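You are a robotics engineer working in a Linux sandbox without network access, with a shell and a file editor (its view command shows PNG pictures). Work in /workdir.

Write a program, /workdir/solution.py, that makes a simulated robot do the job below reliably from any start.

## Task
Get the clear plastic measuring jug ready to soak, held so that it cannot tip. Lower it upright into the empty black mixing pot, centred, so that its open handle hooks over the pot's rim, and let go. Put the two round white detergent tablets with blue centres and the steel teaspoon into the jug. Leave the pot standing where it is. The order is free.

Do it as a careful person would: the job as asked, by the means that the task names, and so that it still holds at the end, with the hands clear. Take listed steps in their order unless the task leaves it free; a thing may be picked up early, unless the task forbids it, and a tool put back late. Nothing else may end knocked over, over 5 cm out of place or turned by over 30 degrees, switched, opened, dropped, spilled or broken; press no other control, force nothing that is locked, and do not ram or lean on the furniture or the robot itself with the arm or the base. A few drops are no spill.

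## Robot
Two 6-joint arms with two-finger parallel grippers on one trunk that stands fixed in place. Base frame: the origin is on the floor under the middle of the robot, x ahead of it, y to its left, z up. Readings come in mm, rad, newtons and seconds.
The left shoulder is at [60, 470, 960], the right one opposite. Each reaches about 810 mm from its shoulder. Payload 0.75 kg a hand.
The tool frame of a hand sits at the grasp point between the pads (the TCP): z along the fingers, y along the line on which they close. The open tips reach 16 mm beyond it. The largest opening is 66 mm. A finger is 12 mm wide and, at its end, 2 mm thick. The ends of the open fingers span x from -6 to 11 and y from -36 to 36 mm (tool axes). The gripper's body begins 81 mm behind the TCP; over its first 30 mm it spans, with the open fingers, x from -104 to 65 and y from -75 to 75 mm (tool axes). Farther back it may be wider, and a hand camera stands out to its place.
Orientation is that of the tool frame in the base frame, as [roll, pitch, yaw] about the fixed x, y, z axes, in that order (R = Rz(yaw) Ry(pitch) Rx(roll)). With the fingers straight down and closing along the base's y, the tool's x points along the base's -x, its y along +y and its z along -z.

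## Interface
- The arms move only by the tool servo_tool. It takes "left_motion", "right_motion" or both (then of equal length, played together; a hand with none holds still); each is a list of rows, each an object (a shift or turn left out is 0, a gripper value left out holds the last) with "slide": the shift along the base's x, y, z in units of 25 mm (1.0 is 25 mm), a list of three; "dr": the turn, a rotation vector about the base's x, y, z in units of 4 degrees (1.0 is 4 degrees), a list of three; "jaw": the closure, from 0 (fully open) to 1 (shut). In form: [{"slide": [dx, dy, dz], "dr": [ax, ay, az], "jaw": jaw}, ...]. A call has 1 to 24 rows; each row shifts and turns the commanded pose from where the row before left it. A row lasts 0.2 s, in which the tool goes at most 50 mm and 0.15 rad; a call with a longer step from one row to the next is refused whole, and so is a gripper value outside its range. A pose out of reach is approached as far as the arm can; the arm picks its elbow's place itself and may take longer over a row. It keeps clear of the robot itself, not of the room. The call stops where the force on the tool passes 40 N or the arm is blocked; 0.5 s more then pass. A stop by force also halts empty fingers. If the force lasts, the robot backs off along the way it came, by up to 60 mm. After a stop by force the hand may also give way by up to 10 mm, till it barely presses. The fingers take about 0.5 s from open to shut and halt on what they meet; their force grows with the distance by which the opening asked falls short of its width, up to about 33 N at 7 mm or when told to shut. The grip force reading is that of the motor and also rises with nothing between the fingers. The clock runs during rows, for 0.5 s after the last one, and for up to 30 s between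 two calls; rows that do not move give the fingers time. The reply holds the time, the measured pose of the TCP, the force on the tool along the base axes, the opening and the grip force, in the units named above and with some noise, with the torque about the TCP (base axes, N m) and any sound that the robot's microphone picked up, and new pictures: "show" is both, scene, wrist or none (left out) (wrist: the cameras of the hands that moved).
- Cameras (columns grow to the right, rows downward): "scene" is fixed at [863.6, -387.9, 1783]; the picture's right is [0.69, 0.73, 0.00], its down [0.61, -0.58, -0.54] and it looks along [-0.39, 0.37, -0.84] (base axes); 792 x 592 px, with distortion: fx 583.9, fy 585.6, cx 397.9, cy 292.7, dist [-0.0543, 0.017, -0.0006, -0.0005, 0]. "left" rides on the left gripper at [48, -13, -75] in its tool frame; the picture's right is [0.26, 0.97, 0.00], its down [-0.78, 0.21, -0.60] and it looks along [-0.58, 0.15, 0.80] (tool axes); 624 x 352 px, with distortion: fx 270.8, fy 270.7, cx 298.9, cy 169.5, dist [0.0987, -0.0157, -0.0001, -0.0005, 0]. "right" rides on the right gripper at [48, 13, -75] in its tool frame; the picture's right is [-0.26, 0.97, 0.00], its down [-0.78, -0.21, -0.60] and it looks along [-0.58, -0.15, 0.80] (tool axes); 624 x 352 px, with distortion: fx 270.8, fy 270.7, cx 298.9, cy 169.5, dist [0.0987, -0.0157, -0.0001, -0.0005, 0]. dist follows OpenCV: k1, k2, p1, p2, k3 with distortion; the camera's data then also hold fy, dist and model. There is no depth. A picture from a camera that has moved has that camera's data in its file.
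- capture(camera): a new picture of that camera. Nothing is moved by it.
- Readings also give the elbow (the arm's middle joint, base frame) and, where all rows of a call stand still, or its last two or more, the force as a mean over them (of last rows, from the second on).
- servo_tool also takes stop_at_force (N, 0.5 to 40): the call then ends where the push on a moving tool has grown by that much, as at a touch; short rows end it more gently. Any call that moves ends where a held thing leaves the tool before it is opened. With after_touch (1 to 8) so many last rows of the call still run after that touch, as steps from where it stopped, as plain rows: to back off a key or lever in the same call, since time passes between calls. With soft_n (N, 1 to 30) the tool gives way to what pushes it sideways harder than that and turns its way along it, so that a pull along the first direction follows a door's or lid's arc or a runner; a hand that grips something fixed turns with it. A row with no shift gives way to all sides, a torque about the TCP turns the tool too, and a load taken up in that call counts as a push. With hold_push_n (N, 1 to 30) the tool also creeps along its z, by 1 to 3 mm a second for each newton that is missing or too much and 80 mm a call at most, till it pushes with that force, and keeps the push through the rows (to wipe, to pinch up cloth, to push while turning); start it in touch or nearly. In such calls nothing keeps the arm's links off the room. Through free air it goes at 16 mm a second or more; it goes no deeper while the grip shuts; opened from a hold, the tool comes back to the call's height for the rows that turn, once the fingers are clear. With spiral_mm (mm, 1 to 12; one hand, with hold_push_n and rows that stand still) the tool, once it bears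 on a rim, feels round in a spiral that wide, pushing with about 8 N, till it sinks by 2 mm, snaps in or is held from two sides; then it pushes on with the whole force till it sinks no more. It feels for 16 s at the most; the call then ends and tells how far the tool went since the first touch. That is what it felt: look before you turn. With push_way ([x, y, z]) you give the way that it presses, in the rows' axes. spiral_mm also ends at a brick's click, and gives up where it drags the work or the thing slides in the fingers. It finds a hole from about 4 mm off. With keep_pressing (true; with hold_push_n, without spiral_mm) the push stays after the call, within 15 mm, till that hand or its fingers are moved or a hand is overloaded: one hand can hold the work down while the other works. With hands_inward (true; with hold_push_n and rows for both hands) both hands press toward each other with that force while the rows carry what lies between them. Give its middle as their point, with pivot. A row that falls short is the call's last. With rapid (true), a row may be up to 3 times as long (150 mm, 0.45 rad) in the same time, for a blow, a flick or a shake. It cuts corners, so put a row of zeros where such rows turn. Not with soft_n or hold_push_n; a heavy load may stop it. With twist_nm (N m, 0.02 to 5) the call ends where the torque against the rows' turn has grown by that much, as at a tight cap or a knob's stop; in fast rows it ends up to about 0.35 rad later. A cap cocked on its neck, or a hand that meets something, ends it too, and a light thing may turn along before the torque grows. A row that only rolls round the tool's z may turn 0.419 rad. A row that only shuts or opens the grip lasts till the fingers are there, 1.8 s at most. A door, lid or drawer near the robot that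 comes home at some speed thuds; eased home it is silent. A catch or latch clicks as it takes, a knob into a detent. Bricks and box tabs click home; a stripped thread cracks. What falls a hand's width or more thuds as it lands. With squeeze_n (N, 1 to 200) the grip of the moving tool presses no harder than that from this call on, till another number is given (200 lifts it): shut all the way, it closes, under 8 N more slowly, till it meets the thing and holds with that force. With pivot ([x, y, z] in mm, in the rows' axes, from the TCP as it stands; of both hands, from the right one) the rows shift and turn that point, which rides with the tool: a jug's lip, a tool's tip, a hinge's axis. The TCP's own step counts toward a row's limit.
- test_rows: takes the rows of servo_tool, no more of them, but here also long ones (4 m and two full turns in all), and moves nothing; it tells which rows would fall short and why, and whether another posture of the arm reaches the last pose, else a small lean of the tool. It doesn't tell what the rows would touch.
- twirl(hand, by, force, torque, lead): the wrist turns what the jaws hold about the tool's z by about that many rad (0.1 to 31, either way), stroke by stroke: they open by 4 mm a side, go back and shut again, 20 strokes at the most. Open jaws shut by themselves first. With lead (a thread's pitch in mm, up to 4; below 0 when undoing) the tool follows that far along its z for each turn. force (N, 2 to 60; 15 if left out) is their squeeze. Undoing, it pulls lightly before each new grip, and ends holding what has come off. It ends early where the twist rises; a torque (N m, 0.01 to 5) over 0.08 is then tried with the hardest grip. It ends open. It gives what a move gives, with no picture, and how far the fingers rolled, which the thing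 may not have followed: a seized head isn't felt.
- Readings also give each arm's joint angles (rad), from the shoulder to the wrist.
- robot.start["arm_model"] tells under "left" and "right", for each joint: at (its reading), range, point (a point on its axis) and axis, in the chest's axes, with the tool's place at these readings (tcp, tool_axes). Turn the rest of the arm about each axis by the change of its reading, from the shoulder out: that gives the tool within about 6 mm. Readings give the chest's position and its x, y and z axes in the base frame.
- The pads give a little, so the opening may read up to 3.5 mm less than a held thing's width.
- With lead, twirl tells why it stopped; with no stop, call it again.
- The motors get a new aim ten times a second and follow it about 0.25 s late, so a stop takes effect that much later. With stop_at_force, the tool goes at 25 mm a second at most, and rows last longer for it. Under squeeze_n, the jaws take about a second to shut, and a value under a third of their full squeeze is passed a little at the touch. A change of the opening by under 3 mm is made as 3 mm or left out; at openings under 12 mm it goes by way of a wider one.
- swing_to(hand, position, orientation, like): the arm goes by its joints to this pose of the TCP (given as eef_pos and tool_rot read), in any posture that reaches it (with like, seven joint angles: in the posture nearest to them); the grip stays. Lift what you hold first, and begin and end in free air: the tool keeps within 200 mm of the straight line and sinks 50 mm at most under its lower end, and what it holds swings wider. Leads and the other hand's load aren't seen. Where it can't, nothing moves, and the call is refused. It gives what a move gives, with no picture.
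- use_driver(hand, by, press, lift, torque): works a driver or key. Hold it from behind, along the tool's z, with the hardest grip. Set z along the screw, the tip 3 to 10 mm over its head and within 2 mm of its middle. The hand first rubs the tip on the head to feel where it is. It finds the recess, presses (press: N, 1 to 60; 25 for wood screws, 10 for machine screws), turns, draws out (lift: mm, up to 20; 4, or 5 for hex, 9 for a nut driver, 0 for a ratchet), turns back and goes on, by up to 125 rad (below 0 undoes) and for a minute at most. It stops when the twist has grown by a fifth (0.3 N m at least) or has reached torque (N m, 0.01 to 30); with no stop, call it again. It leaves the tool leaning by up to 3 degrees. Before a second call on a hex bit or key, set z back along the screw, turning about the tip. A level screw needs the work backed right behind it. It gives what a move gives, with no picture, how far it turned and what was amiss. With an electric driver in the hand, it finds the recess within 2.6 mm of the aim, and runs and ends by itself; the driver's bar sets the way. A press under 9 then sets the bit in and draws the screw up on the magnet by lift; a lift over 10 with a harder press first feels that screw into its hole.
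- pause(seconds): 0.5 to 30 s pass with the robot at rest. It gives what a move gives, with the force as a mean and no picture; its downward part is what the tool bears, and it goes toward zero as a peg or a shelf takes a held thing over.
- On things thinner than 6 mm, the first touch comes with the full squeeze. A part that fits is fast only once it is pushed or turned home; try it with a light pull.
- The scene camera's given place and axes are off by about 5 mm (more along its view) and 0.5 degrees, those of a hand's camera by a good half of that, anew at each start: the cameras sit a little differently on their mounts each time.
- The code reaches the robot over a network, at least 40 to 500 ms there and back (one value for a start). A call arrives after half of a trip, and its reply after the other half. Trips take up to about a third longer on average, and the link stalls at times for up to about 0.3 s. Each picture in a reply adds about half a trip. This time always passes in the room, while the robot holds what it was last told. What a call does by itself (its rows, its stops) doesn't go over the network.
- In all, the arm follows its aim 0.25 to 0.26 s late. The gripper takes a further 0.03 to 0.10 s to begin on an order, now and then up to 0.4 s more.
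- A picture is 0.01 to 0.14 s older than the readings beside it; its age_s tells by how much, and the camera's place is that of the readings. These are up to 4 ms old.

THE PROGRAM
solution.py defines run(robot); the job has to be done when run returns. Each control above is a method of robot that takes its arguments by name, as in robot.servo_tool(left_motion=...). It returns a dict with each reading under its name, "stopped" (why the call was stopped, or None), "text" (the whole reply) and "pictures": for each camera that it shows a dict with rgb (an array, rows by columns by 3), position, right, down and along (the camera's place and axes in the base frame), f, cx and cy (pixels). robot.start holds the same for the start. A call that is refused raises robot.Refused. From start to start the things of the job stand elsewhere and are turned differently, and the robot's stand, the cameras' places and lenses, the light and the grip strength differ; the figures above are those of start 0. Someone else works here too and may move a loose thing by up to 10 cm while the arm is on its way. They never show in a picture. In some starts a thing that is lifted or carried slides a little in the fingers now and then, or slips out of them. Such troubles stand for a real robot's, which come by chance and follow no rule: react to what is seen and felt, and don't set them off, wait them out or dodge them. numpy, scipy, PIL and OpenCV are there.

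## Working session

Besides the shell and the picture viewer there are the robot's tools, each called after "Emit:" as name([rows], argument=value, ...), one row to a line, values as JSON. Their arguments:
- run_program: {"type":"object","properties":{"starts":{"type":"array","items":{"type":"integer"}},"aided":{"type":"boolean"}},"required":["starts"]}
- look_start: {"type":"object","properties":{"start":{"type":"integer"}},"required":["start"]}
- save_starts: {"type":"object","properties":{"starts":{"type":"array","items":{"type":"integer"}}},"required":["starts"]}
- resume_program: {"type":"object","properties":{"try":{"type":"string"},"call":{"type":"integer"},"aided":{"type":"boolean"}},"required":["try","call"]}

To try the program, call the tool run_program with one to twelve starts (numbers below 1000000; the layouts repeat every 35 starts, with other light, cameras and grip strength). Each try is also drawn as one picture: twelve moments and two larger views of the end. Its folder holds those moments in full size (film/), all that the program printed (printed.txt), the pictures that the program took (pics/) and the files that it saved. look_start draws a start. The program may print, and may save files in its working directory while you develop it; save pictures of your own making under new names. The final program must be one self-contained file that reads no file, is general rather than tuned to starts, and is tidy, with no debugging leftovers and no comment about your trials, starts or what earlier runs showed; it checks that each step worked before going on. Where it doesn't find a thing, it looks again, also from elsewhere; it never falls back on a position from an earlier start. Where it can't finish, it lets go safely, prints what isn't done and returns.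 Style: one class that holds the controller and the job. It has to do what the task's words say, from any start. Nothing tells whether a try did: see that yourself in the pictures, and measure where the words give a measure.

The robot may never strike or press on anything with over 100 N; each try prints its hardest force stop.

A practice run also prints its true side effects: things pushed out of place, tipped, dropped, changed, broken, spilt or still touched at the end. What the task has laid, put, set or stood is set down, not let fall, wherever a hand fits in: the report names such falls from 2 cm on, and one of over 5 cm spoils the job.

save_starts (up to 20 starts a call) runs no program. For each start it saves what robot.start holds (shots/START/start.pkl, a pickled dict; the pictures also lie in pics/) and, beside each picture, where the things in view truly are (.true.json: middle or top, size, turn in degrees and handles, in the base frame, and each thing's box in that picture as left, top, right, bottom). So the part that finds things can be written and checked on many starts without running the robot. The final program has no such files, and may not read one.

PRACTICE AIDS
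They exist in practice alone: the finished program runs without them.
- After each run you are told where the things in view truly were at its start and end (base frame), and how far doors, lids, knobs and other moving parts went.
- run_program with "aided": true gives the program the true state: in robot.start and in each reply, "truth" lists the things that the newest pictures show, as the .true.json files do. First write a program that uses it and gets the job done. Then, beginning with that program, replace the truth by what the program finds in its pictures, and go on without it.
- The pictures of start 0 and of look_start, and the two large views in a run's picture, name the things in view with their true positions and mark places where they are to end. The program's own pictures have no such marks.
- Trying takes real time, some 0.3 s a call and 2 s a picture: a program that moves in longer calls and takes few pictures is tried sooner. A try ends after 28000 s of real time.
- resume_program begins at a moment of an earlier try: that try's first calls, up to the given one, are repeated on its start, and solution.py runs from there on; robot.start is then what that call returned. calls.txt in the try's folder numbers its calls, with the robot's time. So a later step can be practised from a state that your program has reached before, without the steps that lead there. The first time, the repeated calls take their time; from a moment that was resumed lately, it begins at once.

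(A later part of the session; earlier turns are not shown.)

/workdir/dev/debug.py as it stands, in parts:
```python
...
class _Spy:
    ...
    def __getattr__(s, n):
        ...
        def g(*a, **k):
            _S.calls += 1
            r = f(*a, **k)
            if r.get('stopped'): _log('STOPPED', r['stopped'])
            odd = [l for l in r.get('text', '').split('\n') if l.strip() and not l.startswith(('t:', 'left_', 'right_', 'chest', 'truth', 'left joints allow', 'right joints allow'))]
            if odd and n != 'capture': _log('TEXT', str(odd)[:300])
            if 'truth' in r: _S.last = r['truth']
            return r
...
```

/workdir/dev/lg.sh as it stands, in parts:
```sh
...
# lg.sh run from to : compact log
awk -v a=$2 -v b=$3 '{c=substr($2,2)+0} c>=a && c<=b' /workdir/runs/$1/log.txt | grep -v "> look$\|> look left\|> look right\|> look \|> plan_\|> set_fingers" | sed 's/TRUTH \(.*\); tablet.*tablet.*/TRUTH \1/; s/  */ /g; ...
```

```bash
cd /workdir; grep -n "PRINT\|STOPPED\|TEXT" runs/016_start8/log.txt | cut -c1-200; echo; grep -n "PRINT\|STOPPED\|TEXT" runs/016_start19/log.txt | cut -c1-200
```

```text
67:  46.7 c22  PRINT Trouble: a pose is out of reach
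143: 123.0 c62  PRINT Trouble: a pose is out of reach
219: 199.4 c100 PRINT Trouble: a pose is out of reach
393: 308.4 c172       STOPPED stopped in row 1 (left hand): the force on the tool passed its limit at 40 N (the readings are from after the stop); the commanded pose is now the measured one
394: 308.4 c172       TEXT ['stops so far: 1, the hardest at 40 N', 'stopped in row 1 (left hand): the force on the tool passed its limit at 40 N (the readings are from after the stop); the commanded 
395: 309.2 c172 PRINT Trouble: stopped in row 1 (left hand): the force on the tool passed its limit at 40 N (the readings are from after the stop); the commanded pose is now the measured one
398: 309.2 c173     STOPPED stopped in row 3 (left hand): the force on the tool passed its limit at 40 N (the readings are from after the stop); the commanded pose is now the measured one
399: 309.2 c173     TEXT ['stops so far: 2, the hardest at 40 N', 'stopped in row 3 (left hand): the force on the tool passed its limit at 40 N (the readings are from after the stop); the commanded po
400: 310.4 c173   PRINT Trouble: stopped in row 3 (left hand): the force on the tool passed its limit at 40 N (the readings are from after the stop); the commanded pose is now the measured one
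403: 310.4 c174       TEXT ['stops so far: 2, the hardest at 40 N']
406: 311.7 c175     TEXT ['stops so far: 2, the hardest at 40 N']
408: 314.2 c176     TEXT ['stops so far: 2, the hardest at 40 N']
411: 316.6 c177     TEXT ['stops so far: 2, the hardest at 40 N']
414: 320.7 c178     TEXT ['stops so far: 2, the hardest at 40 N']
432: 324.1 c180       TEXT ['stops so far: 2, the hardest at 40 N']
435: 328.4 c181       TEXT ['stops so far: 2, the hardest at 40 N']
444: 332.4 c183         TEXT ['stops so far: 2, the hardest at 40 N']
447: 334.3 c184         TEXT ['stops so far: 2, the hardest at 40 N']
455: 338.5 c186       TEXT ['stops so far: 2, the hardest at 40 N']
461: 341.6 c188       TEXT ['stops so far: 2, the hardest at 40 N']
467: 344.2 c190       TEXT ['stops so far: 2, the hardest at 40 N']
470: 346.1 c191     TEXT ['stops so far: 2, the hardest at 40 N']
474: 348.2 c192       TEXT ['stops so far: 2, the hardest at 40 N']
477: 350.6 c193     TEXT ['stops so far: 2, the hardest at 40 N']
484: 352.3 c195     TEXT ['stops so far: 2, the hardest at 40 N']
485: 359.6 c196     TEXT ['stops so far: 2, the hardest at 40 N']
493: 360.6 c198     TEXT ['stops so far: 2, the hardest at 40 N']
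496: 363.1 c199     TEXT ['stops so far: 2, the hardest at 40 N']
497: 365.8 c200     TEXT ['stops so far: 2, the hardest at 40 N']
501: 366.7 c201       TEXT ['heard: thud', 'stops so far: 2, the hardest at 40 N']
504: 368.0 c202     TEXT ['stops so far: 2, the hardest at 40 N']
508: 369.9 c203       TEXT ['stops so far: 2, the hardest at 40 N']
511: 372.1 c204       TEXT ['stops so far: 2, the hardest at 40 N']
521: 377.2 c206         TEXT ['stops so far: 2, the hardest at 40 N']
524: 379.7 c207         TEXT ['stops so far: 2, the hardest at 40 N']
525: 385.4 c208         TEXT ['stops so far: 2, the hardest at 40 N']
533: 388.2 c210       TEXT ['stops so far: 2, the hardest at 40 N']
539: 391.7 c212       TEXT ['stops so far: 2, the hardest at 40 N']
540: 394.1 c213       TEXT ['stops so far: 2, the hardest at 40 N']
546: 395.0 c215       TEXT ['stops so far: 2, the hardest at 40 N']
549: 396.9 c216     TEXT ['stops so far: 2, the hardest at 40 N']
553: 399.0 c217       TEXT ['stops so far: 2, the hardest at 40 N']
556: 400.9 c218     TEXT ['stops so far: 2, the hardest at 40 N']
563: 402.6 c220     TEXT ['stops so far: 2, the hardest at 40 N']
571: 409.1 c222     TEXT ['stops so far: 2, the hardest at 40 N']
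574: 411.7 c223     TEXT ['stops so far: 2, the hardest at 40 N']
578: 414.6 c224       TEXT ['stops so far: 2, the hardest at 40 N']
581: 415.9 c225     TEXT ['stops so far: 2, the hardest at 40 N']
585: 417.9 c226       TEXT ['stops so far: 2, the hardest at 40 N']
588: 420.0 c227       TEXT ['stops so far: 2, the hardest at 40 N']
598: 423.9 c229         TEXT ['stops so far: 2, the hardest at 40 N']
601: 426.1 c230         TEXT ['stops so far: 2, the hardest at 40 N']
609: 429.5 c232       TEXT ['stops so far: 2, the hardest at 40 N']
615: 433.2 c234       TEXT ['stops so far: 2, the hardest at 40 N']
616: 435.6 c235       TEXT ['stops so far: 2, the hardest at 40 N']
617: 436.6 c236       TEXT ['stops so far: 2, the hardest at 40 N']
618: 437.5 c237       TEXT ['stops so far: 2, the hardest at 40 N']
619: 438.4 c238       TEXT ['stops so far: 2, the hardest at 40 N']
620: 439.3 c239       TEXT ['stops so far: 2, the hardest at 40 N']
621: 440.2 c240       TEXT ['stops so far: 2, the hardest at 40 N']
627: 441.1 c242       TEXT ['stops so far: 2, the hardest at 40 N']
630: 443.1 c243     TEXT ['stops so far: 2, the hardest at 40 N']
631: 445.1 c244     TEXT ['stops so far: 2, the hardest at 40 N']
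632: 446.1 c245     TEXT ['stops so far: 2, the hardest at 40 N']
633: 447.0 c246     TEXT ['stops so far: 2, the hardest at 40 N']
634: 447.9 c247     TEXT ['stops so far: 2, the hardest at 40 N']
635: 448.8 c248     TEXT ['stops so far: 2, the hardest at 40 N']
636: 449.8 c249     TEXT ['stops so far: 2, the hardest at 40 N']
639: 450.7 c250     TEXT ['stops so far: 2, the hardest at 40 N']
640: 451.6 c251     TEXT ['stops so far: 2, the hardest at 40 N']
641: 452.5 c252     TEXT ['stops so far: 2, the hardest at 40 N']
642: 453.5 c253     TEXT ['stops so far: 2, the hardest at 40 N']
643: 454.4 c254     TEXT ['stops so far: 2, the hardest at 40 N']
644: 455.3 c255     TEXT ['stops so far: 2, the hardest at 40 N']
647: 456.3 c256     TEXT ['stops so far: 2, the hardest at 40 N']
650: 457.6 c257     TEXT ['stops so far: 2, the hardest at 40 N']
651: 458.5 c258     TEXT ['stops so far: 2, the hardest at 40 N']
652: 459.4 c259     TEXT ['stops so far: 2, the hardest at 40 N']
653: 460.3 c260     TEXT ['stops so far: 2, the hardest at 40 N']
654: 461.3 c261     TEXT ['stops so far: 2, the hardest at 40 N']
658: 462.2 c262       TEXT ['stops so far: 2, the hardest at 40 N']
661: 463.5 c263     TEXT ['stops so far: 2, the hardest at 40 N']
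668: 465.2 c265     TEXT ['stops so far: 2, the hardest at 40 N']
669: 472.1 c266     TEXT ['stops so far: 2, the hardest at 40 N']
670: 477.6 c267     TEXT ['stops so far: 2, the hardest at 40 N']
678: 483.1 c269     TEXT ['stops so far: 2, the hardest at 40 N']
679: 486.0 c270     TEXT ['stops so far: 2, the hardest at 40 N']
682: 487.1 c271     TEXT ['stops so far: 2, the hardest at 40 N']
683: 490.8 c272     TEXT ['stops so far: 2, the hardest at 40 N']
684: 491.7 c273     TEXT ['stops so far: 2, the hardest at 40 N']
685: 492.6 c274     TEXT ['stops so far: 2, the hardest at 40 N']
689: 493.6 c275       TEXT ['stops so far: 2, the hardest at 40 N']
692: 495.7 c276     TEXT ['stops so far: 2, the hardest at 40 N']
696: 497.6 c277       TEXT ['stops so far: 2, the hardest at 40 N']
699: 499.2 c278       TEXT ['stops so far: 2, the hardest at 40 N']
706: 500.8 c280     TEXT ['stops so far: 2, the hardest at 40 N']
707: 507.1 c281     TEXT ['stops so far: 2, the hardest at 40 N']
718: 509.4 c282 PRINT Done: the jug stands in the pot, with both tablets and the teaspoon in it.

41:  18.8 c9   PRINT Trouble: the jug is not where it was
109:  67.1 c33        STOPPED stopped in row 1 (left hand): the force on the tool passed its limit at 40 N (the readings are from after the stop); the commanded pose is now the measured one
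110:  67.1 c33        TEXT ['stops so far: 1, the hardest at 40 N', 'stopped in row 1 (left hand): the force on the tool passed its limit at 40 N (the readings are from after the stop); the commanded 
111:  68.3 c33  PRINT Trouble: stopped in row 1 (left hand): the force on the tool passed its limit at 40 N (the readings are from after the stop); the commanded pose is now the measured one
114:  68.3 c34      TEXT ['stops so far: 1, the hardest at 40 N']
115:  73.7 c35      TEXT ['stops so far: 1, the hardest at 40 N']
117:  75.8 c36        TEXT ['stops so far: 1, the hardest at 40 N']
120:  77.4 c37        TEXT ['stops so far: 1, the hardest at 40 N']
121:  78.3 c38        TEXT ['stops so far: 1, the hardest at 40 N']
122:  79.1 c39        TEXT ['stops so far: 1, the hardest at 40 N']
123:  79.9 c40        TEXT ['stops so far: 1, the hardest at 40 N']
124:  80.8 c41        TEXT ['stops so far: 1, the hardest at 40 N']
125:  81.8 c42        TEXT ['stops so far: 1, the hardest at 40 N']
126:  82.6 c43        TEXT ['stops so far: 1, the hardest at 40 N']
127:  83.5 c44        TEXT ['stops so far: 1, the hardest at 40 N']
128:  84.3 c45        TEXT ['stops so far: 1, the hardest at 40 N']
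132:  85.4 c46        TEXT ['stops so far: 1, the hardest at 40 N']
135:  86.6 c47      TEXT ['stops so far: 1, the hardest at 40 N']
137:  88.9 c48      TEXT ['stops so far: 1, the hardest at 40 N']
140:  91.1 c49      TEXT ['stops so far: 1, the hardest at 40 N']
143:  96.3 c50      TEXT ['stops so far: 1, the hardest at 40 N']
161:  99.3 c52        TEXT ['stops so far: 1, the hardest at 40 N']
164: 103.4 c53        TEXT ['stops so far: 1, the hardest at 40 N']
169: 106.4 c54          TEXT ['stops so far: 1, the hardest at 40 N']
172: 108.0 c55          TEXT ['stops so far: 1, the hardest at 40 N']
180: 113.5 c57        TEXT ['stops so far: 1, the hardest at 40 N']
186: 115.9 c59        TEXT ['stops so far: 1, the hardest at 40 N']
187: 118.5 c60        TEXT ['stops so far: 1, the hardest at 40 N']
193: 119.3 c62        TEXT ['stops so far: 1, the hardest at 40 N']
196: 121.2 c63      TEXT ['stops so far: 1, the hardest at 40 N']
200: 123.3 c64        TEXT ['stops so far: 1, the hardest at 40 N']
202: 124.5 c65    STOPPED stopped in row 18 (left hand): the force on the tool passed its limit at 40 N (the readings are from after the stop); the commanded pose is now the measured one
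203: 124.5 c65    TEXT ['stops so far: 2, the hardest at 40 N', 'stopped in row 18 (left hand): the force on the tool passed its limit at 40 N (the readings are from after the stop); the commanded pos
204: 128.7 c65  PRINT Trouble: stopped in row 18 (left hand): the force on the tool passed its limit at 40 N (the readings are from after the stop); the commanded pose is now the measured one
207: 128.7 c66      TEXT ['stops so far: 2, the hardest at 40 N']
209: 132.9 c67        TEXT ['stops so far: 2, the hardest at 40 N']
212: 134.3 c68        TEXT ['stops so far: 2, the hardest at 40 N']
213: 135.2 c69        TEXT ['stops so far: 2, the hardest at 40 N']
214: 136.0 c70        TEXT ['stops so far: 2, the hardest at 40 N']
215: 136.8 c71        TEXT ['stops so far: 2, the hardest at 40 N']
216: 137.7 c72        TEXT ['stops so far: 2, the hardest at 40 N']
217: 138.5 c73        TEXT ['stops so far: 2, the hardest at 40 N']
218: 139.4 c74        TEXT ['stops so far: 2, the hardest at 40 N']
222: 140.2 c75        TEXT ['stops so far: 2, the hardest at 40 N']
225: 141.6 c76      TEXT ['stops so far: 2, the hardest at 40 N']
227: 143.9 c77      TEXT ['stops so far: 2, the hardest at 40 N']
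230: 146.1 c78      TEXT ['stops so far: 2, the hardest at 40 N']
233: 150.9 c79      TEXT ['stops so far: 2, the hardest at 40 N']
251: 154.0 c81        TEXT ['stops so far: 2, the hardest at 40 N']
254: 158.2 c82        TEXT ['stops so far: 2, the hardest at 40 N']
259: 161.3 c83          TEXT ['stops so far: 2, the hardest at 40 N']
262: 162.7 c84          TEXT ['stops so far: 2, the hardest at 40 N']
270: 167.4 c86        TEXT ['stops so far: 2, the hardest at 40 N']
276: 169.8 c88        TEXT ['stops so far: 2, the hardest at 40 N']
282: 172.3 c90        TEXT ['stops so far: 2, the hardest at 40 N']
285: 174.3 c91      TEXT ['stops so far: 2, the hardest at 40 N']
289: 176.5 c92        TEXT ['stops so far: 2, the hardest at 40 N']
291: 177.8 c93    STOPPED stopped in row 21 (left hand): the force on the tool passed its limit at 40 N (the readings are from after the stop); the commanded pose is now the measured one
292: 177.8 c93    TEXT ['stops so far: 3, the hardest at 40 N', 'stopped in row 21 (left hand): the force on the tool passed its limit at 40 N (the readings are from after the stop); the commanded pos
293: 182.5 c93  PRINT Trouble: stopped in row 21 (left hand): the force on the tool passed its limit at 40 N (the readings are from after the stop); the commanded pose is now the measured one
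296: 182.5 c94      TEXT ['stops so far: 3, the hardest at 40 N']
298: 187.3 c95        TEXT ['stops so far: 3, the hardest at 40 N']
301: 188.8 c96        TEXT ['stops so far: 3, the hardest at 40 N']
302: 189.6 c97        TEXT ['stops so far: 3, the hardest at 40 N']
303: 190.4 c98        TEXT ['stops so far: 3, the hardest at 40 N']
304: 191.3 c99        TEXT ['stops so far: 3, the hardest at 40 N']
305: 192.1 c100       TEXT ['stops so far: 3, the hardest at 40 N']
306: 192.9 c101       TEXT ['stops so far: 3, the hardest at 40 N']
307: 193.8 c102       TEXT ['stops so far: 3, the hardest at 40 N']
308: 194.6 c103       TEXT ['stops so far: 3, the hardest at 40 N']
309: 195.5 c104       TEXT ['stops so far: 3, the hardest at 40 N']
310: 196.3 c105       TEXT ['stops so far: 3, the hardest at 40 N']
314: 197.1 c106       TEXT ['stops so far: 3, the hardest at 40 N']
317: 198.3 c107     TEXT ['stops so far: 3, the hardest at 40 N']
319: 200.6 c108     TEXT ['stops so far: 3, the hardest at 40 N']
322: 202.8 c109     TEXT ['stops so far: 3, the hardest at 40 N']
325: 207.5 c110     TEXT ['stops so far: 3, the hardest at 40 N']
343: 210.6 c112       TEXT ['stops so far: 3, the hardest at 40 N']
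346: 214.1 c113       TEXT ['stops so far: 3, the hardest at 40 N']
351: 217.1 c114         TEXT ['stops so far: 3, the hardest at 40 N']
354: 218.4 c115         TEXT ['stops so far: 3, the hardest at 40 N']
362: 223.1 c117       TEXT ['stops so far: 3, the hardest at 40 N']
368: 225.4 c119       TEXT ['stops so far: 3, the hardest at 40 N']
369: 227.8 c120       TEXT ['stops so far: 3, the hardest at 40 N']
375: 228.7 c122       TEXT ['stops so far: 3, the hardest at 40 N']
378: 230.5 c123     TEXT ['stops so far: 3, the hardest at 40 N']
382: 232.6 c124       TEXT ['stops so far: 3, the hardest at 40 N']
384: 233.8 c125   TEXT ['stops so far: 3, the hardest at 40 N']
385: 239.2 c126   TEXT ['stops so far: 3, the hardest at 40 N']
398: 241.1 c128 PRINT Trouble: a pose is out of reach
401: 241.1 c129     TEXT ['stops so far: 3, the hardest at 40 N']
402: 248.4 c130     TEXT ['stops so far: 3, the hardest at 40 N']
404: 250.3 c131       TEXT ['stops so far: 3, the hardest at 40 N']
407: 251.8 c132       TEXT ['stops so far: 3, the hardest at 40 N']
408: 252.6 c133       TEXT ['stops so far: 3, the hardest at 40 N']
409: 253.5 c134       TEXT ['stops so far: 3, the hardest at 40 N']
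410: 254.3 c135       TEXT ['stops so far: 3, the hardest at 40 N']
411: 255.1 c136       TEXT ['stops so far: 3, the hardest at 40 N']
< truncated lines 198-236 >
... far: 4, the hardest at 40 N']
547: 332.6 c179         TEXT ['stops so far: 4, the hardest at 40 N']
550: 334.0 c180         TEXT ['stops so far: 4, the hardest at 40 N']
558: 338.4 c182       TEXT ['stops so far: 4, the hardest at 40 N']
564: 341.4 c184       TEXT ['stops so far: 4, the hardest at 40 N']
565: 343.9 c185       TEXT ['stops so far: 4, the hardest at 40 N']
571: 344.8 c187       TEXT ['stops so far: 4, the hardest at 40 N']
574: 346.6 c188     TEXT ['stops so far: 4, the hardest at 40 N']
578: 348.9 c189       TEXT ['stops so far: 4, the hardest at 40 N']
580: 350.1 c190   STOPPED stopped in row 18 (left hand): the force on the tool passed its limit at 40 N (the readings are from after the stop); the commanded pose is now the measured one
581: 350.1 c190   TEXT ['stops so far: 5, the hardest at 40 N', 'stopped in row 18 (left hand): the force on the tool passed its limit at 40 N (the readings are from after the stop); the commanded pos
582: 354.3 c190 PRINT Trouble: stopped in row 18 (left hand): the force on the tool passed its limit at 40 N (the readings are from after the stop); the commanded pose is now the measured one
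585: 354.3 c191     STOPPED stopped in row 3 (left hand): the force on the tool passed its limit at 40 N (the readings are from after the stop); the commanded pose is now the measured one
586: 354.3 c191     TEXT ['stops so far: 6, the hardest at 40 N', 'stopped in row 3 (left hand): the force on the tool passed its limit at 40 N (the readings are from after the stop); the commanded po
587: 355.5 c191   PRINT Trouble: stopped in row 3 (left hand): the force on the tool passed its limit at 40 N (the readings are from after the stop); the commanded pose is now the measured one
590: 355.5 c192       TEXT ['heard: thud', 'stops so far: 6, the hardest at 40 N']
593: 356.8 c193     TEXT ['stops so far: 6, the hardest at 40 N']
595: 359.2 c194     TEXT ['stops so far: 6, the hardest at 40 N']
598: 361.4 c195     TEXT ['stops so far: 6, the hardest at 40 N']
601: 366.5 c196     TEXT ['stops so far: 6, the hardest at 40 N']
611: 369.5 c198       TEXT ['stops so far: 6, the hardest at 40 N']
614: 373.6 c199       TEXT ['stops so far: 6, the hardest at 40 N']
623: 376.2 c201     TEXT ['stops so far: 6, the hardest at 40 N']
627: 380.9 c202       TEXT ['stops so far: 6, the hardest at 40 N']
630: 382.0 c203       TEXT ['stops so far: 6, the hardest at 40 N']
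639: 384.6 c205     TEXT ['stops so far: 6, the hardest at 40 N']
643: 389.0 c206       TEXT ['stops so far: 6, the hardest at 40 N']
646: 390.0 c207       TEXT ['stops so far: 6, the hardest at 40 N']
655: 392.9 c209     TEXT ['stops so far: 6, the hardest at 40 N']
659: 397.6 c210       TEXT ['stops so far: 6, the hardest at 40 N']
662: 398.7 c211       TEXT ['stops so far: 6, the hardest at 40 N']
680: 401.5 c213       TEXT ['stops so far: 6, the hardest at 40 N']
683: 405.5 c214       TEXT ['stops so far: 6, the hardest at 40 N']
692: 409.1 c216         TEXT ['stops so far: 6, the hardest at 40 N']
695: 410.8 c217         TEXT ['stops so far: 6, the hardest at 40 N']
696: 416.3 c218         TEXT ['stops so far: 6, the hardest at 40 N']
704: 418.2 c220       TEXT ['stops so far: 6, the hardest at 40 N']
705: 424.8 c221       TEXT ['stops so far: 6, the hardest at 40 N']
711: 426.8 c223       TEXT ['stops so far: 6, the hardest at 40 N']
717: 428.9 c225       TEXT ['stops so far: 6, the hardest at 40 N']
720: 430.5 c226     TEXT ['stops so far: 6, the hardest at 40 N']
724: 432.7 c227       TEXT ['stops so far: 6, the hardest at 40 N']
727: 434.5 c228     TEXT ['stops so far: 6, the hardest at 40 N']
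734: 436.1 c230     TEXT ['stops so far: 6, the hardest at 40 N']
735: 443.3 c231     TEXT ['stops so far: 6, the hardest at 40 N']
743: 447.5 c233     TEXT ['stops so far: 6, the hardest at 40 N']
746: 450.1 c234     TEXT ['stops so far: 6, the hardest at 40 N']
750: 453.0 c235       TEXT ['heard: thud', 'stops so far: 6, the hardest at 40 N']
753: 454.0 c236     TEXT ['stops so far: 6, the hardest at 40 N']
757: 455.8 c237       TEXT ['stops so far: 6, the hardest at 40 N']
760: 457.1 c238       TEXT ['stops so far: 6, the hardest at 40 N']
770: 461.8 c240         TEXT ['stops so far: 6, the hardest at 40 N']
773: 464.3 c241         TEXT ['stops so far: 6, the hardest at 40 N']
781: 468.4 c243       TEXT ['stops so far: 6, the hardest at 40 N']
787: 471.9 c245       TEXT ['stops so far: 6, the hardest at 40 N']
788: 474.2 c246       TEXT ['stops so far: 6, the hardest at 40 N']
789: 475.1 c247       TEXT ['stops so far: 6, the hardest at 40 N']
790: 475.9 c248       TEXT ['stops so far: 6, the hardest at 40 N']
796: 476.8 c250       TEXT ['stops so far: 6, the hardest at 40 N']
799: 478.5 c251     TEXT ['stops so far: 6, the hardest at 40 N']
800: 480.6 c252     TEXT ['stops so far: 6, the hardest at 40 N']
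801: 481.4 c253     TEXT ['stops so far: 6, the hardest at 40 N']
802: 482.2 c254     TEXT ['stops so far: 6, the hardest at 40 N']
806: 483.0 c255       TEXT ['stops so far: 6, the hardest at 40 N']
809: 485.0 c256     TEXT ['stops so far: 6, the hardest at 40 N']
816: 486.6 c258     TEXT ['stops so far: 6, the hardest at 40 N']
817: 493.7 c259     TEXT ['stops so far: 6, the hardest at 40 N']
825: 498.9 c261     TEXT ['stops so far: 6, the hardest at 40 N']
826: 501.8 c262     TEXT ['stops so far: 6, the hardest at 40 N']
829: 502.6 c263     TEXT ['stops so far: 6, the hardest at 40 N']
830: 505.5 c264     TEXT ['stops so far: 6, the hardest at 40 N']
831: 506.3 c265     TEXT ['stops so far: 6, the hardest at 40 N']
835: 507.1 c266       TEXT ['heard: thud', 'stops so far: 6, the hardest at 40 N']
838: 508.2 c267     TEXT ['stops so far: 6, the hardest at 40 N']
842: 510.0 c268       TEXT ['stops so far: 6, the hardest at 40 N']
845: 511.3 c269       TEXT ['stops so far: 6, the hardest at 40 N']
855: 512.8 c271         TEXT ['stops so far: 6, the hardest at 40 N']
858: 515.0 c272         TEXT ['stops so far: 6, the hardest at 40 N']
859: 520.5 c273         TEXT ['stops so far: 6, the hardest at 40 N']
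867: 522.8 c275       TEXT ['stops so far: 6, the hardest at 40 N']
868: 529.4 c276       TEXT ['stops so far: 6, the hardest at 40 N']
874: 531.0 c278       TEXT ['stops so far: 6, the hardest at 40 N']
875: 533.1 c279       TEXT ['stops so far: 6, the hardest at 40 N']
876: 534.0 c280       TEXT ['stops so far: 6, the hardest at 40 N']
877: 534.8 c281       TEXT ['stops so far: 6, the hardest at 40 N']
883: 535.6 c283       TEXT ['stops so far: 6, the hardest at 40 N']
886: 537.5 c284     TEXT ['stops so far: 6, the hardest at 40 N']
887: 539.1 c285     TEXT ['stops so far: 6, the hardest at 40 N']
888: 540.0 c286     TEXT ['stops so far: 6, the hardest at 40 N']
889: 540.8 c287     TEXT ['stops so far: 6, the hardest at 40 N']
892: 541.6 c288     TEXT ['stops so far: 6, the hardest at 40 N']
893: 542.6 c289     TEXT ['stops so far: 6, the hardest at 40 N']
894: 543.4 c290     TEXT ['stops so far: 6, the hardest at 40 N']
895: 544.2 c291     TEXT ['stops so far: 6, the hardest at 40 N']
898: 545.1 c292     TEXT ['stops so far: 6, the hardest at 40 N']
901: 546.5 c293     TEXT ['stops so far: 6, the hardest at 40 N']
902: 547.5 c294     TEXT ['stops so far: 6, the hardest at 40 N']
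903: 548.4 c295     TEXT ['stops so far: 6, the hardest at 40 N']
904: 549.2 c296     TEXT ['stops so far: 6, the hardest at 40 N']
908: 550.0 c297       TEXT ['stops so far: 6, the hardest at 40 N']
911: 551.3 c298     TEXT ['stops so far: 6, the hardest at 40 N']
918: 553.0 c300     TEXT ['stops so far: 6, the hardest at 40 N']
919: 559.6 c301     TEXT ['stops so far: 6, the hardest at 40 N']
930: 563.9 c304     TEXT ['stops so far: 6, the hardest at 40 N']
931: 567.9 c305     TEXT ['stops so far: 6, the hardest at 40 N']
932: 568.8 c306     TEXT ['stops so far: 6, the hardest at 40 N']
933: 569.8 c307     TEXT ['stops so far: 6, the hardest at 40 N']
934: 570.6 c308     TEXT ['stops so far: 6, the hardest at 40 N']
935: 571.5 c309     TEXT ['stops so far: 6, the hardest at 40 N']
938: 572.3 c310     TEXT ['stops so far: 6, the hardest at 40 N']
939: 576.3 c311     TEXT ['stops so far: 6, the hardest at 40 N']
943: 577.2 c312       TEXT ['stops so far: 6, the hardest at 40 N']
946: 578.4 c313     TEXT ['stops so far: 6, the hardest at 40 N']
950: 580.5 c314       TEXT ['stops so far: 6, the hardest at 40 N']
953: 581.9 c315       TEXT ['stops so far: 6, the hardest at 40 N']
960: 586.6 c317     TEXT ['stops so far: 6, the hardest at 40 N']
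970: 591.2 c319       TEXT ['stops so far: 6, the hardest at 40 N']
973: 595.2 c320       TEXT ['stops so far: 6, the hardest at 40 N']
982: 598.0 c322     TEXT ['stops so far: 6, the hardest at 40 N']
986: 603.3 c323       TEXT ['stops so far: 6, the hardest at 40 N']
989: 604.4 c324       TEXT ['stops so far: 6, the hardest at 40 N']
998: 607.0 c326     TEXT ['stops so far: 6, the hardest at 40 N']
1002: 611.9 c327       TEXT ['stops so far: 6, the hardest at 40 N']
1005: 612.9 c328       TEXT ['stops so far: 6, the hardest at 40 N']
1014: 615.8 c330     TEXT ['stops so far: 6, the hardest at 40 N']
1018: 621.5 c331       TEXT ['stops so far: 6, the hardest at 40 N']
1021: 622.5 c332       TEXT ['stops so far: 6, the hardest at 40 N']
1030: 625.4 c334     TEXT ['stops so far: 6, the hardest at 40 N']
1034: 630.6 c335       TEXT ['stops so far: 6, the hardest at 40 N']
1037: 631.7 c336       TEXT ['stops so far: 6, the hardest at 40 N']
1046: 634.3 c338     TEXT ['stops so far: 6, the hardest at 40 N']
1050: 639.4 c339       TEXT ['stops so far: 6, the hardest at 40 N']
1053: 640.5 c340       TEXT ['stops so far: 6, the hardest at 40 N']
1062: 643.1 c342     TEXT ['stops so far: 6, the hardest at 40 N']
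1066: 648.5 c343       TEXT ['stops so far: 6, the hardest at 40 N']
1069: 649.5 c344       TEXT ['stops so far: 6, the hardest at 40 N']
1078: 651.4 c346     TEXT ['stops so far: 6, the hardest at 40 N']
1082: 655.4 c347       TEXT ['stops so far: 6, the hardest at 40 N']
1085: 656.5 c348       TEXT ['stops so far: 6, the hardest at 40 N']
1094: 658.3 c350     TEXT ['stops so far: 6, the hardest at 40 N']
1098: 662.3 c350 PRINT Trouble: the pot or the jug is not seen
1109: 662.3 c352       TEXT ['stops so far: 6, the hardest at 40 N']
1112: 666.3 c353       TEXT ['stops so far: 6, the hardest at 40 N']
1121: 669.0 c355     TEXT ['stops so far: 6, the hardest at 40 N']
1125: 674.0 c356       TEXT ['stops so far: 6, the hardest at 40 N']
1128: 675.0 c357       TEXT ['stops so far: 6, the hardest at 40 N']
1137: 677.6 c359     TEXT ['stops so far: 6, the hardest at 40 N']
1141: 682.7 c360       TEXT ['stops so far: 6, the hardest at 40 N']
1144: 683.7 c361       TEXT ['stops so far: 6, the hardest at 40 N']
1153: 686.5 c363     TEXT ['stops so far: 6, the hardest at 40 N']
1157: 691.7 c364       TEXT ['stops so far: 6, the hardest at 40 N']
1160: 692.7 c365       TEXT ['stops so far: 6, the hardest at 40 N']
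1175: 695.5 c367       TEXT ['stops so far: 6, the hardest at 40 N']
1178: 699.0 c368       TEXT ['stops so far: 6, the hardest at 40 N']
1183: 703.2 c369         TEXT ['stops so far: 6, the hardest at 40 N']
1186: 704.3 c370         TEXT ['stops so far: 6, the hardest at 40 N']
1187: 709.8 c371         TEXT ['stops so far: 6, the hardest at 40 N']
1195: 711.4 c373       TEXT ['stops so far: 6, the hardest at 40 N']
1201: 713.6 c375       TEXT ['stops so far: 6, the hardest at 40 N']
1202: 716.2 c376       TEXT ['stops so far: 6, the hardest at 40 N']
1208: 717.0 c378       TEXT ['stops so far: 6, the hardest at 40 N']
1214: 719.0 c380       TEXT ['stops so far: 6, the hardest at 40 N']
1217: 720.9 c381     TEXT ['stops so far: 6, the hardest at 40 N']
1221: 723.1 c382       TEXT ['stops so far: 6, the hardest at 40 N']
1223: 724.3 c382 PRINT Trouble: the jug is not in the fingers
1226: 724.3 c383     TEXT ['stops so far: 6, the hardest at 40 N']
1229: 726.6 c384       TEXT ['stops so far: 6, the hardest at 40 N']
1232: 727.8 c385     TEXT ['stops so far: 6, the hardest at 40 N']
1235: 730.0 c386     TEXT ['stops so far: 6, the hardest at 40 N']
1238: 734.1 c387     TEXT ['stops so far: 6, the hardest at 40 N']
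1239: 739.5 c388     TEXT ['stops so far: 6, the hardest at 40 N']
1249: 741.8 c390       TEXT ['stops so far: 6, the hardest at 40 N']
1252: 745.5 c391       TEXT ['stops so far: 6, the hardest at 40 N']
1261: 748.2 c393     TEXT ['stops so far: 6, the hardest at 40 N']
1265: 753.1 c394       TEXT ['stops so far: 6, the hardest at 40 N']
1268: 754.5 c395       TEXT ['stops so far: 6, the hardest at 40 N']
1277: 757.2 c397     TEXT ['stops so far: 6, the hardest at 40 N']
1281: 762.0 c398       TEXT ['stops so far: 6, the hardest at 40 N']
1284: 763.1 c399       TEXT ['stops so far: 6, the hardest at 40 N']
1293: 766.1 c401     TEXT ['stops so far: 6, the hardest at 40 N']
1297: 771.0 c402       TEXT ['stops so far: 6, the hardest at 40 N']
1300: 772.1 c403       TEXT ['stops so far: 6, the hardest at 40 N']
1315: 774.9 c405       TEXT ['stops so far: 6, the hardest at 40 N']
1318: 778.2 c406       TEXT ['stops so far: 6, the hardest at 40 N']
1323: 782.4 c407         TEXT ['stops so far: 6, the hardest at 40 N']
1326: 783.5 c408         TEXT ['stops so far: 6, the hardest at 40 N']
1327: 789.0 c409         TEXT ['stops so far: 6, the hardest at 40 N']
1335: 790.3 c411       TEXT ['stops so far: 6, the hardest at 40 N']
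1341: 792.4 c413       TEXT ['stops so far: 6, the hardest at 40 N']
1342: 795.1 c414       TEXT ['stops so far: 6, the hardest at 40 N']
1347: 795.9 c415 PRINT Trouble: the jug is not where it was
1350: 795.9 c416     TEXT ['stops so far: 6, the hardest at 40 N']
1352: 798.8 c417     TEXT ['stops so far: 6, the hardest at 40 N']
1355: 801.1 c418     TEXT ['stops so far: 6, the hardest at 40 N']
1358: 805.3 c419     TEXT ['stops so far: 6, the hardest at 40 N']
1359: 810.8 c420     TEXT ['stops so far: 6, the hardest at 40 N']
1369: 812.6 c422       TEXT ['stops so far: 6, the hardest at 40 N']
1372: 816.7 c423       TEXT ['stops so far: 6, the hardest at 40 N']
1381: 819.3 c425     TEXT ['stops so far: 6, the hardest at 40 N']
1385: 824.4 c426       TEXT ['stops so far: 6, the hardest at 40 N']
1388: 825.5 c427       TEXT ['stops so far: 6, the hardest at 40 N']
1397: 828.2 c429     TEXT ['stops so far: 6, the hardest at 40 N']
1401: 832.9 c430       TEXT ['stops so far: 6, the hardest at 40 N']
1404: 833.9 c431       TEXT ['stops so far: 6, the hardest at 40 N']
1413: 836.8 c433     TEXT ['stops so far: 6, the hardest at 40 N']
1417: 841.8 c434       TEXT ['stops so far: 6, the hardest at 40 N']
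1420: 842.9 c435       TEXT ['stops so far: 6, the hardest at 40 N']
1432: 845.7 c437   TEXT ['stops so far: 6, the hardest at 40 N']
1434: 850.9 c437 PRINT Done: the jug stands in the pot, with both tablets and the teaspoon in it.
```

View /workdir/runs/016_start19/film.png

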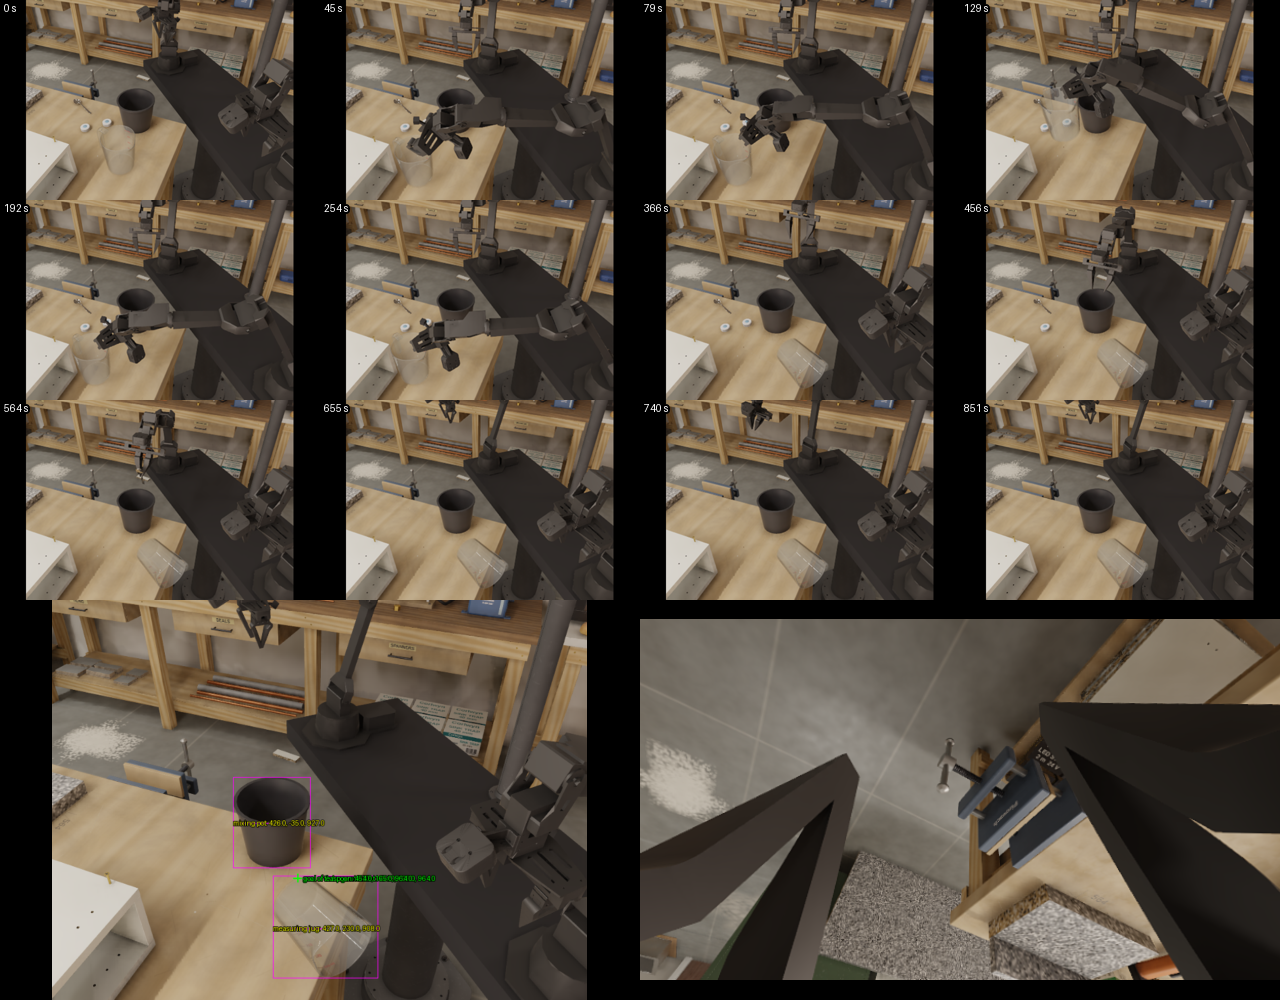

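```bash
cd /workdir; sed -i "s/'left joints allow', 'right joints allow'/'left joints allow', 'right joints allow', 'stops so far', 'stopped in'/" dev/debug.py; sed -i 's/grep -v "> look\$/grep -v "TEXT ..stop\\|> look$/' dev/lg.sh; cat dev/lg.sh; dev/lg.sh 016_start19 0 66 200 | grep -v "track o\|track fing"
```

```text
#!/bin/sh
# lg.sh run from to : compact log
awk -v a=$2 -v b=$3 '{c=substr($2,2)+0} c>=a && c<=b' /workdir/runs/$1/log.txt | grep -v "TEXT ..stop\|> look$\|> look left\|> look right\|> look \|> plan_\|> set_fingers" | sed 's/TRUTH \(.*\); tablet.*tablet.*/TRUTH \1/; s/  */ /g; s/lag \[[^]]*\]//' | cut -c1-${4:-170}
 0.0 c0 > survey {}
 0.0 c0 > travel right [299.9 -470.0 1160.1 | 180.0 0.0 180.0]
 4.0 c1 at [-1. -2.7 9.1] [ 0.7 -0.7 0.1]  F [9.7 1.7 9.9] w 66.0
 4.0 c2 TRUTH jug [566. 136. 932.] yaw -61.0 {'tilt': 0}; pot [426. -36. 927.] yaw -132.0 {'tilt': 0}
 4.0 c2 pot [429.9 -32.7 860.4 | 0.0 0.0 0.0]
 4.0 c2 jug [562.7 148.9 859.6 | 0.0 0.0 -61.9]
 4.0 c2 tablet [646.6 -93.4 859.8 | 0.0 0.0 0.0]
 4.0 c2 tablet [552.3 -84.2 860.1 | 0.0 0.0 0.0]
 4.0 c2 spoon [628.9 -251.4 860.7 | 0.0 0.0 -68.4]
 4.0 c2 seat False
 4.0 c2 > seat_jug
 4.0 c2 > post_watcher right pot 
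 7.8 c3 width 66.0 grip 0.0
 7.8 c3 > travel right [315.7 -194.3 1133.2 | -180.0 24.0 -115.2]
 10.9 c4 at [-4.1 -0.1 -2.9] [-0. 1.3 0.4]  F [ 0.5 -1.2 6. ] w 66.0
 10.9 c4 > size_up left jug [-0.5 -57.5 141.0 | -174.6 -44.9 -3.8]
 10.9 c4 > go_and_look left 300 [511.8 122.2 1000.6 | -174.6 -44.9 -65.6] 
 12.0 c5 width 66.0 grip 0.1
 12.0 c5 > travel left [508.2 166.7 1108.5 | -151.0 -40.1 -89.5]
 16.4 c6 at [-2. 0.3 -7.8] [1.4 1.7 0. ]  F [-12.7 7.4 -4.6] w 66.0
 16.4 c7 TRUTH jug [566. 136. 932.] yaw -61.0 {'tilt': 0}; pot [426. -36. 927.] yaw -132.0 {'tilt': 0}
 16.4 c7 track jug d007 q=0.77 [565.4 149.5 861.9 | 2.8 0.3 -61.7] moved [2.7 0.7 2.3] [ 1.6 -2.3 0.1]
 16.4 c7 > close_in left jug [-1.8 -57.7 141.7 | -174.9 -41.9 -3.4] 75 30
 16.4 c7 > travel left [478.7 160.9 1056.2 | -171.2 -41.4 -67.6]
 18.8 c8 at [ 1.7 -1.6 2.9] [ 0.2 -0.3 0.2]  F [17.7 -9.4 5. ] w 66.0
 18.8 c9 TRUTH jug [654. 151. 933.] yaw -60.0 {'tilt': 0}; pot [426. -36. 927.] yaw -132.0 {'tilt': 0}
 18.8 c9 track jug d009 q=0.18 [561.3 150.9 853.2 | 3.2 -0.4 -60.9] moved [-4.1 1.4 -8.7] [-0.4 -0.7 0.9]
 18.8 c9 PRINT Trouble: the jug is not where it was
 18.8 c9 > make_safe
 18.8 c9 > rise left 70
 21.7 c10 > rise right 70
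 23.9 c11 > survey {}
 23.9 c11 > travel left [299.9 470.0 1160.1 | 180.0 0.0 180.0]
 28.8 c12 at [ 0.6 -3.7 2. ] [-1.3 -2. -1.2]  F [12.4 -0.5 9.7] w 66.0
 28.8 c12 > travel right [299.9 -470.0 1160.1 | 180.0 0.0 180.0]
 31.8 c13 at [-0.1 -3.5 3.9] [-0.5 -1.2 -0.1]  F [10.7 0.8 7.2] w 66.0
 31.8 c14 TRUTH jug [653. 151. 932.] yaw -60.0 {'tilt': 0}; pot [426. -36. 927.] yaw -132.0 {'tilt': 0}
 31.8 c14 pot [430.0 -32.4 860.6 | 0.0 0.0 0.0]
 31.8 c14 jug [650.2 162.6 859.5 | 0.0 0.0 -60.3]
 31.8 c14 tablet [552.3 -84.1 860.0 | 0.0 0.0 0.0]
 31.8 c14 tablet [646.7 -93.4 859.8 | 0.0 0.0 0.0]
 31.8 c14 spoon [629.0 -253.0 859.9 | 0.0 0.0 -68.4]
 31.8 c14 seat False
 31.8 c14 > seat_jug
 31.8 c14 > post_watcher right pot 
 35.8 c15 width 66.0 grip 0.2
 35.8 c15 > travel right [315.9 -193.9 1133.4 | -180.0 24.0 -115.2]
 38.8 c16 at [-4.9 -0.2 -5.9] [-0.6 1.4 0. ]  F [-3.8 -3.9 0.4] w 66.0
 38.8 c16 > size_up left jug [11.4 -56.3 141.0 | -174.6 -44.9 8.2]
 38.8 c16 > go_and_look left 300 [606.9 124.7 1000.5 | -174.6 -44.9 -52.1] 
 39.9 c17 width 66.0 grip 0.1
 39.9 c17 > travel left [627.3 211.6 1107.6 | 180.0 -48.0 -43.7]
 45.4 c18 at [ 2.4 1.1 -11.4] [ 0.7 1.3 -0. ]  F [-22.1 8.4 -7.2] w 66.0
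 45.4 c19 TRUTH jug [653. 151. 932.] yaw -60.0 {'tilt': 0}; pot [426. -36. 927.] yaw -132.0 {'tilt': 0}
 45.4 c19 track jug d019 q=0.74 [650.7 167.2 860.2 | 2.8 0.7 -59.8] moved [0.5 4.7 0.7] [ 2. -2.1 0.5]
 45.4 c19 > close_in left jug [10.3 -56.8 141.7 | -174.9 -41.9 8.6] 75 30
 45.4 c19 > travel left [563.3 157.6 1054.3 | -171.1 -41.5 -53.8]
 47.7 c20 at [ 0.6 0.5 -5.9] [0.4 0.9 0.2]  F [ 22.1 -11.6 5.1] w 66.0
 47.7 c21 TRUTH jug [653. 151. 932.] yaw -60.0 {'tilt': 0}; pot [426. -36. 927.] yaw -132.0 {'tilt': 0}
 47.7 c21 track jug d021 q=0.75 [650.4 162.4 865.4 | 2.8 -0.0 -60.4] moved [-0.3 -4.8 5.2] [-0.7 -0.3 -0.6]
 47.7 c21 > glide left [584.8 135.6 1026.1 | -171.2 -42.3 -54.3] 12 2.5
 51.1 c23 at [-0.7 -1. 0.2] [ 0.1 0.1 -0. ]  F [-18.3 11.6 -4.8] w 66.0
 51.1 c24 TRUTH jug [653. 151. 932.] yaw -60.0 {'tilt': 0}; pot [426. -36. 927.] yaw -132.0 {'tilt': 0}
 51.1 c24 track jug d024 q=0.78 [649.7 161.6 865.8 | 2.9 -0.2 -60.1] moved [-0.7 -0.8 0.4] [-0.1 -0.2 0.3]
 53.1 c25 width 40.0 grip 0.1
 53.1 c25 > glide left [599.3 121.3 1004.5 | -171.1 -42.5 -54.0] 6 2
 55.1 c26 at [ 0. 1.6 -0. ] [-0. -0.1 -0.4]  F [-19.6 12.5 -3.1] w 40.0
 55.1 c26 > grip left jug [8.9 -56.0 141.6 | -174.8 -42.0 8.2]
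 56.3 c27 width 4.2 grip 26.1
 63.6 c29 > lower_jug left pot 
 63.6 c29 > jug_from_pot [-1.4 -2.8 155.5 | 2.3 0.1 -99.9] 15
 63.6 c30 TRUTH jug [ 423. -45. 1086.] yaw -102.0 {'tilt': 1}; pot [426. -36. 927.] yaw -132.0 {'tilt': 0}
 63.6 c30 track pot d030 q=0.66 [429.2 -33.0 858.9 | -0.1 -0.1 0.0] moved [-0.8 -0.7 -1.7] [-0.1 -0.1 0. ]
 63.6 c31 TRUTH jug [ 423. -45. 1086.] yaw -102.0 {'tilt': 1}; pot [426. -36. 927.] yaw -132.0 {'tilt': 0}
 63.6 c31 track pot d031 q=0.79 [416.9 -14.7 874.4 | 4.3 1.7 0.1] moved [-13.1 17.7 13.8] [4.3 1.7 0. ]
 63.6 c31 => jug in pot [-2.9 1.2 153.0 | -0.0 -1.8 -101.7]
 63.6 c31 > glide left [367.4 -43.0 1164.0 | -171.3 -40.4 -94.1] 7 2
 67.1 c33 STOPPED stopped in row 1 (left hand): the force on the tool passed its limit at 40 N (the readings are from after the stop); the commanded pose is now the measured one
 68.3 c33 PRINT Trouble: stopped in row 1 (left hand): the force on the tool passed its limit at 40 N (the readings are from after the stop); the commanded pose is now the measured one
 68.3 c33 > make_safe
 68.3 c33 > put_back left
 75.8 c35 > glide left [599.8 122.7 1018.5 | -170.9 -42.5 -54.0] 8 4
 77.4 c36 at [ 0.7 1.2 -1.5] [0.4 0.1 0.2]  F [ 26.9 -14.9 2.2] w 4.2
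 77.4 c36 > feel_down left [599.8 122.7 1004.5 | -170.9 -42.5 -54.0] 10 -2 4
 85.4 c45 at [-1.2 -1.3 0.2] [-0.2 -0.6 -0.3]  F [15.5 -9. 6.3] w 4.2
 85.4 c45 > let_go left
 86.6 c46 width 19.1 grip 0.1
 86.6 c46 > rise left 70
 88.9 c47 > rise right 70
 91.1 c48 > survey {}
 91.1 c48 > travel left [299.9 470.0 1160.1 | 180.0 0.0 180.0]
 96.3 c49 at [-0.3 1.3 18.4] [-0.9 1.4 -0.4]  F [12.2 -0.7 10.4] w 19.1
 96.3 c49 > travel right [299.9 -470.0 1160.1 | 180.0 0.0 180.0]
 99.3 c50 at [ 0.9 -4.3 5.9] [-0.2 -1.3 -0.1]  F [11. 0.8 7.8] w 66.0
 99.3 c51 TRUTH jug [655. 149. 932.] yaw -61.0 {'tilt': 0}; pot [426. -36. 927.] yaw -132.0 {'tilt': 0}
 99.3 c51 pot [430.0 -32.5 860.5 | 0.0 0.0 0.0]
 99.3 c51 jug [652.4 160.6 859.8 | 0.0 0.0 -61.5]
 99.3 c51 tablet [552.3 -84.1 860.0 | 0.0 0.0 0.0]
 99.3 c51 tablet [646.6 -93.3 859.8 | 0.0 0.0 0.0]
 99.3 c51 spoon [629.0 -253.0 859.9 | 0.0 0.0 -68.5]
 99.3 c51 seat False
 99.3 c51 > seat_jug
 99.3 c51 > post_watcher right pot 
 103.4 c52 width 66.0 grip 0.1
 103.4 c52 > travel right [315.8 -194.0 1133.3 | -180.0 24.0 -115.2]
 106.4 c53 at [-5.8 0.6 -3.9] [-0.2 1. -0. ]  F [-0.3 -0.7 5.2] w 66.0
 106.4 c53 > size_up left jug [11.4 -56.3 141.0 | -174.6 -44.9 8.2]
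 106.4 c53 > go_and_look left 300 [608.3 123.7 1000.9 | -174.6 -44.9 -53.3] 
 108.0 c54 width 65.6 grip 0.1
 108.0 c54 > travel left [629.1 209.4 1108.0 | 180.0 -48.0 -43.8]
 113.5 c55 at [-3.1 -3.8 -0.5] [-0.8 -0.9 0.9]  F [-22.9 8.7 -8.2] w 65.6
 113.5 c56 TRUTH jug [655. 149. 932.] yaw -61.0 {'tilt': 0}; pot [426. -36. 927.] yaw -132.0 {'tilt': 0}
 113.5 c56 track jug d056 q=0.75 [653.0 165.1 860.7 | 2.7 0.6 -61.1] moved [0.6 4.4 0.9] [ 1.9 -2.1 0.4]
 113.5 c56 > close_in left jug [-0.5 -57.5 141.0 | -174.6 -44.9 -3.8] 75 30
 113.5 c56 > travel left [566.7 176.3 1052.1 | -170.9 -44.0 -67.6]
 115.9 c57 at [-1.7 -0.7 -1.1] [-0.4 0.2 0.5]  F [23.1 -8.4 5.2] w 65.6
 115.9 c58 TRUTH jug [655. 149. 932.] yaw -61.0 {'tilt': 0}; pot [426. -36. 927.] yaw -132.0 {'tilt': 0}
 115.9 c58 track jug d058 q=0.75 [652.1 162.7 861.8 | 2.8 0.2 -61.5] moved [-1. -2.4 1.1] [-0.3 -0.3 -0.4]
 115.9 c58 > glide left [583.2 149.4 1020.9 | -170.7 -44.4 -68.1] 12 2.5
 119.3 c60 at [-1.5 0.5 -0. ] [ 0.2 0.2 -0.1]  F [-20.8 10. -6. ] w 65.6
 119.3 c61 TRUTH jug [655. 149. 932.] yaw -61.0 {'tilt': 0}; pot [426. -36. 927.] yaw -132.0 {'tilt': 0}
 119.3 c61 track jug d061 q=0.80 [649.9 161.9 862.9 | 2.6 0.1 -61.2] moved [-2.1 -0.8 1.2] [-0.2 0.2 0.3]
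 121.2 c62 width 39.6 grip 0.1
 121.2 c62 > glide left [594.0 131.4 1001.2 | -171.1 -44.5 -67.5] 6 2
 123.3 c63 at [-0.1 -1. -1.4] [ 0.1 -0.1 0.1]  F [-20.9 11.5 -2.5] w 39.6
 123.3 c63 > grip left jug [0.3 -58.1 139.6 | -174.5 -44.8 -3.9]
 124.5 c64 width 4.4 grip 25.6
 124.5 c65 STOPPED stopped in row 18 (left hand): the force on the tool passed its limit at 40 N (the readings are from after the stop); the commanded pose is now the measured one
 128.7 c65 PRINT Trouble: stopped in row 18 (left hand): the force on the tool passed its limit at 40 N (the readings are from after the stop); the commanded pose is now the measured one
 128.7 c65 > make_safe
 128.7 c65 > put_back left
 132.9 c66 > glide left [594.0 129.9 1014.5 | -171.3 -44.7 -67.3] 8 4
```

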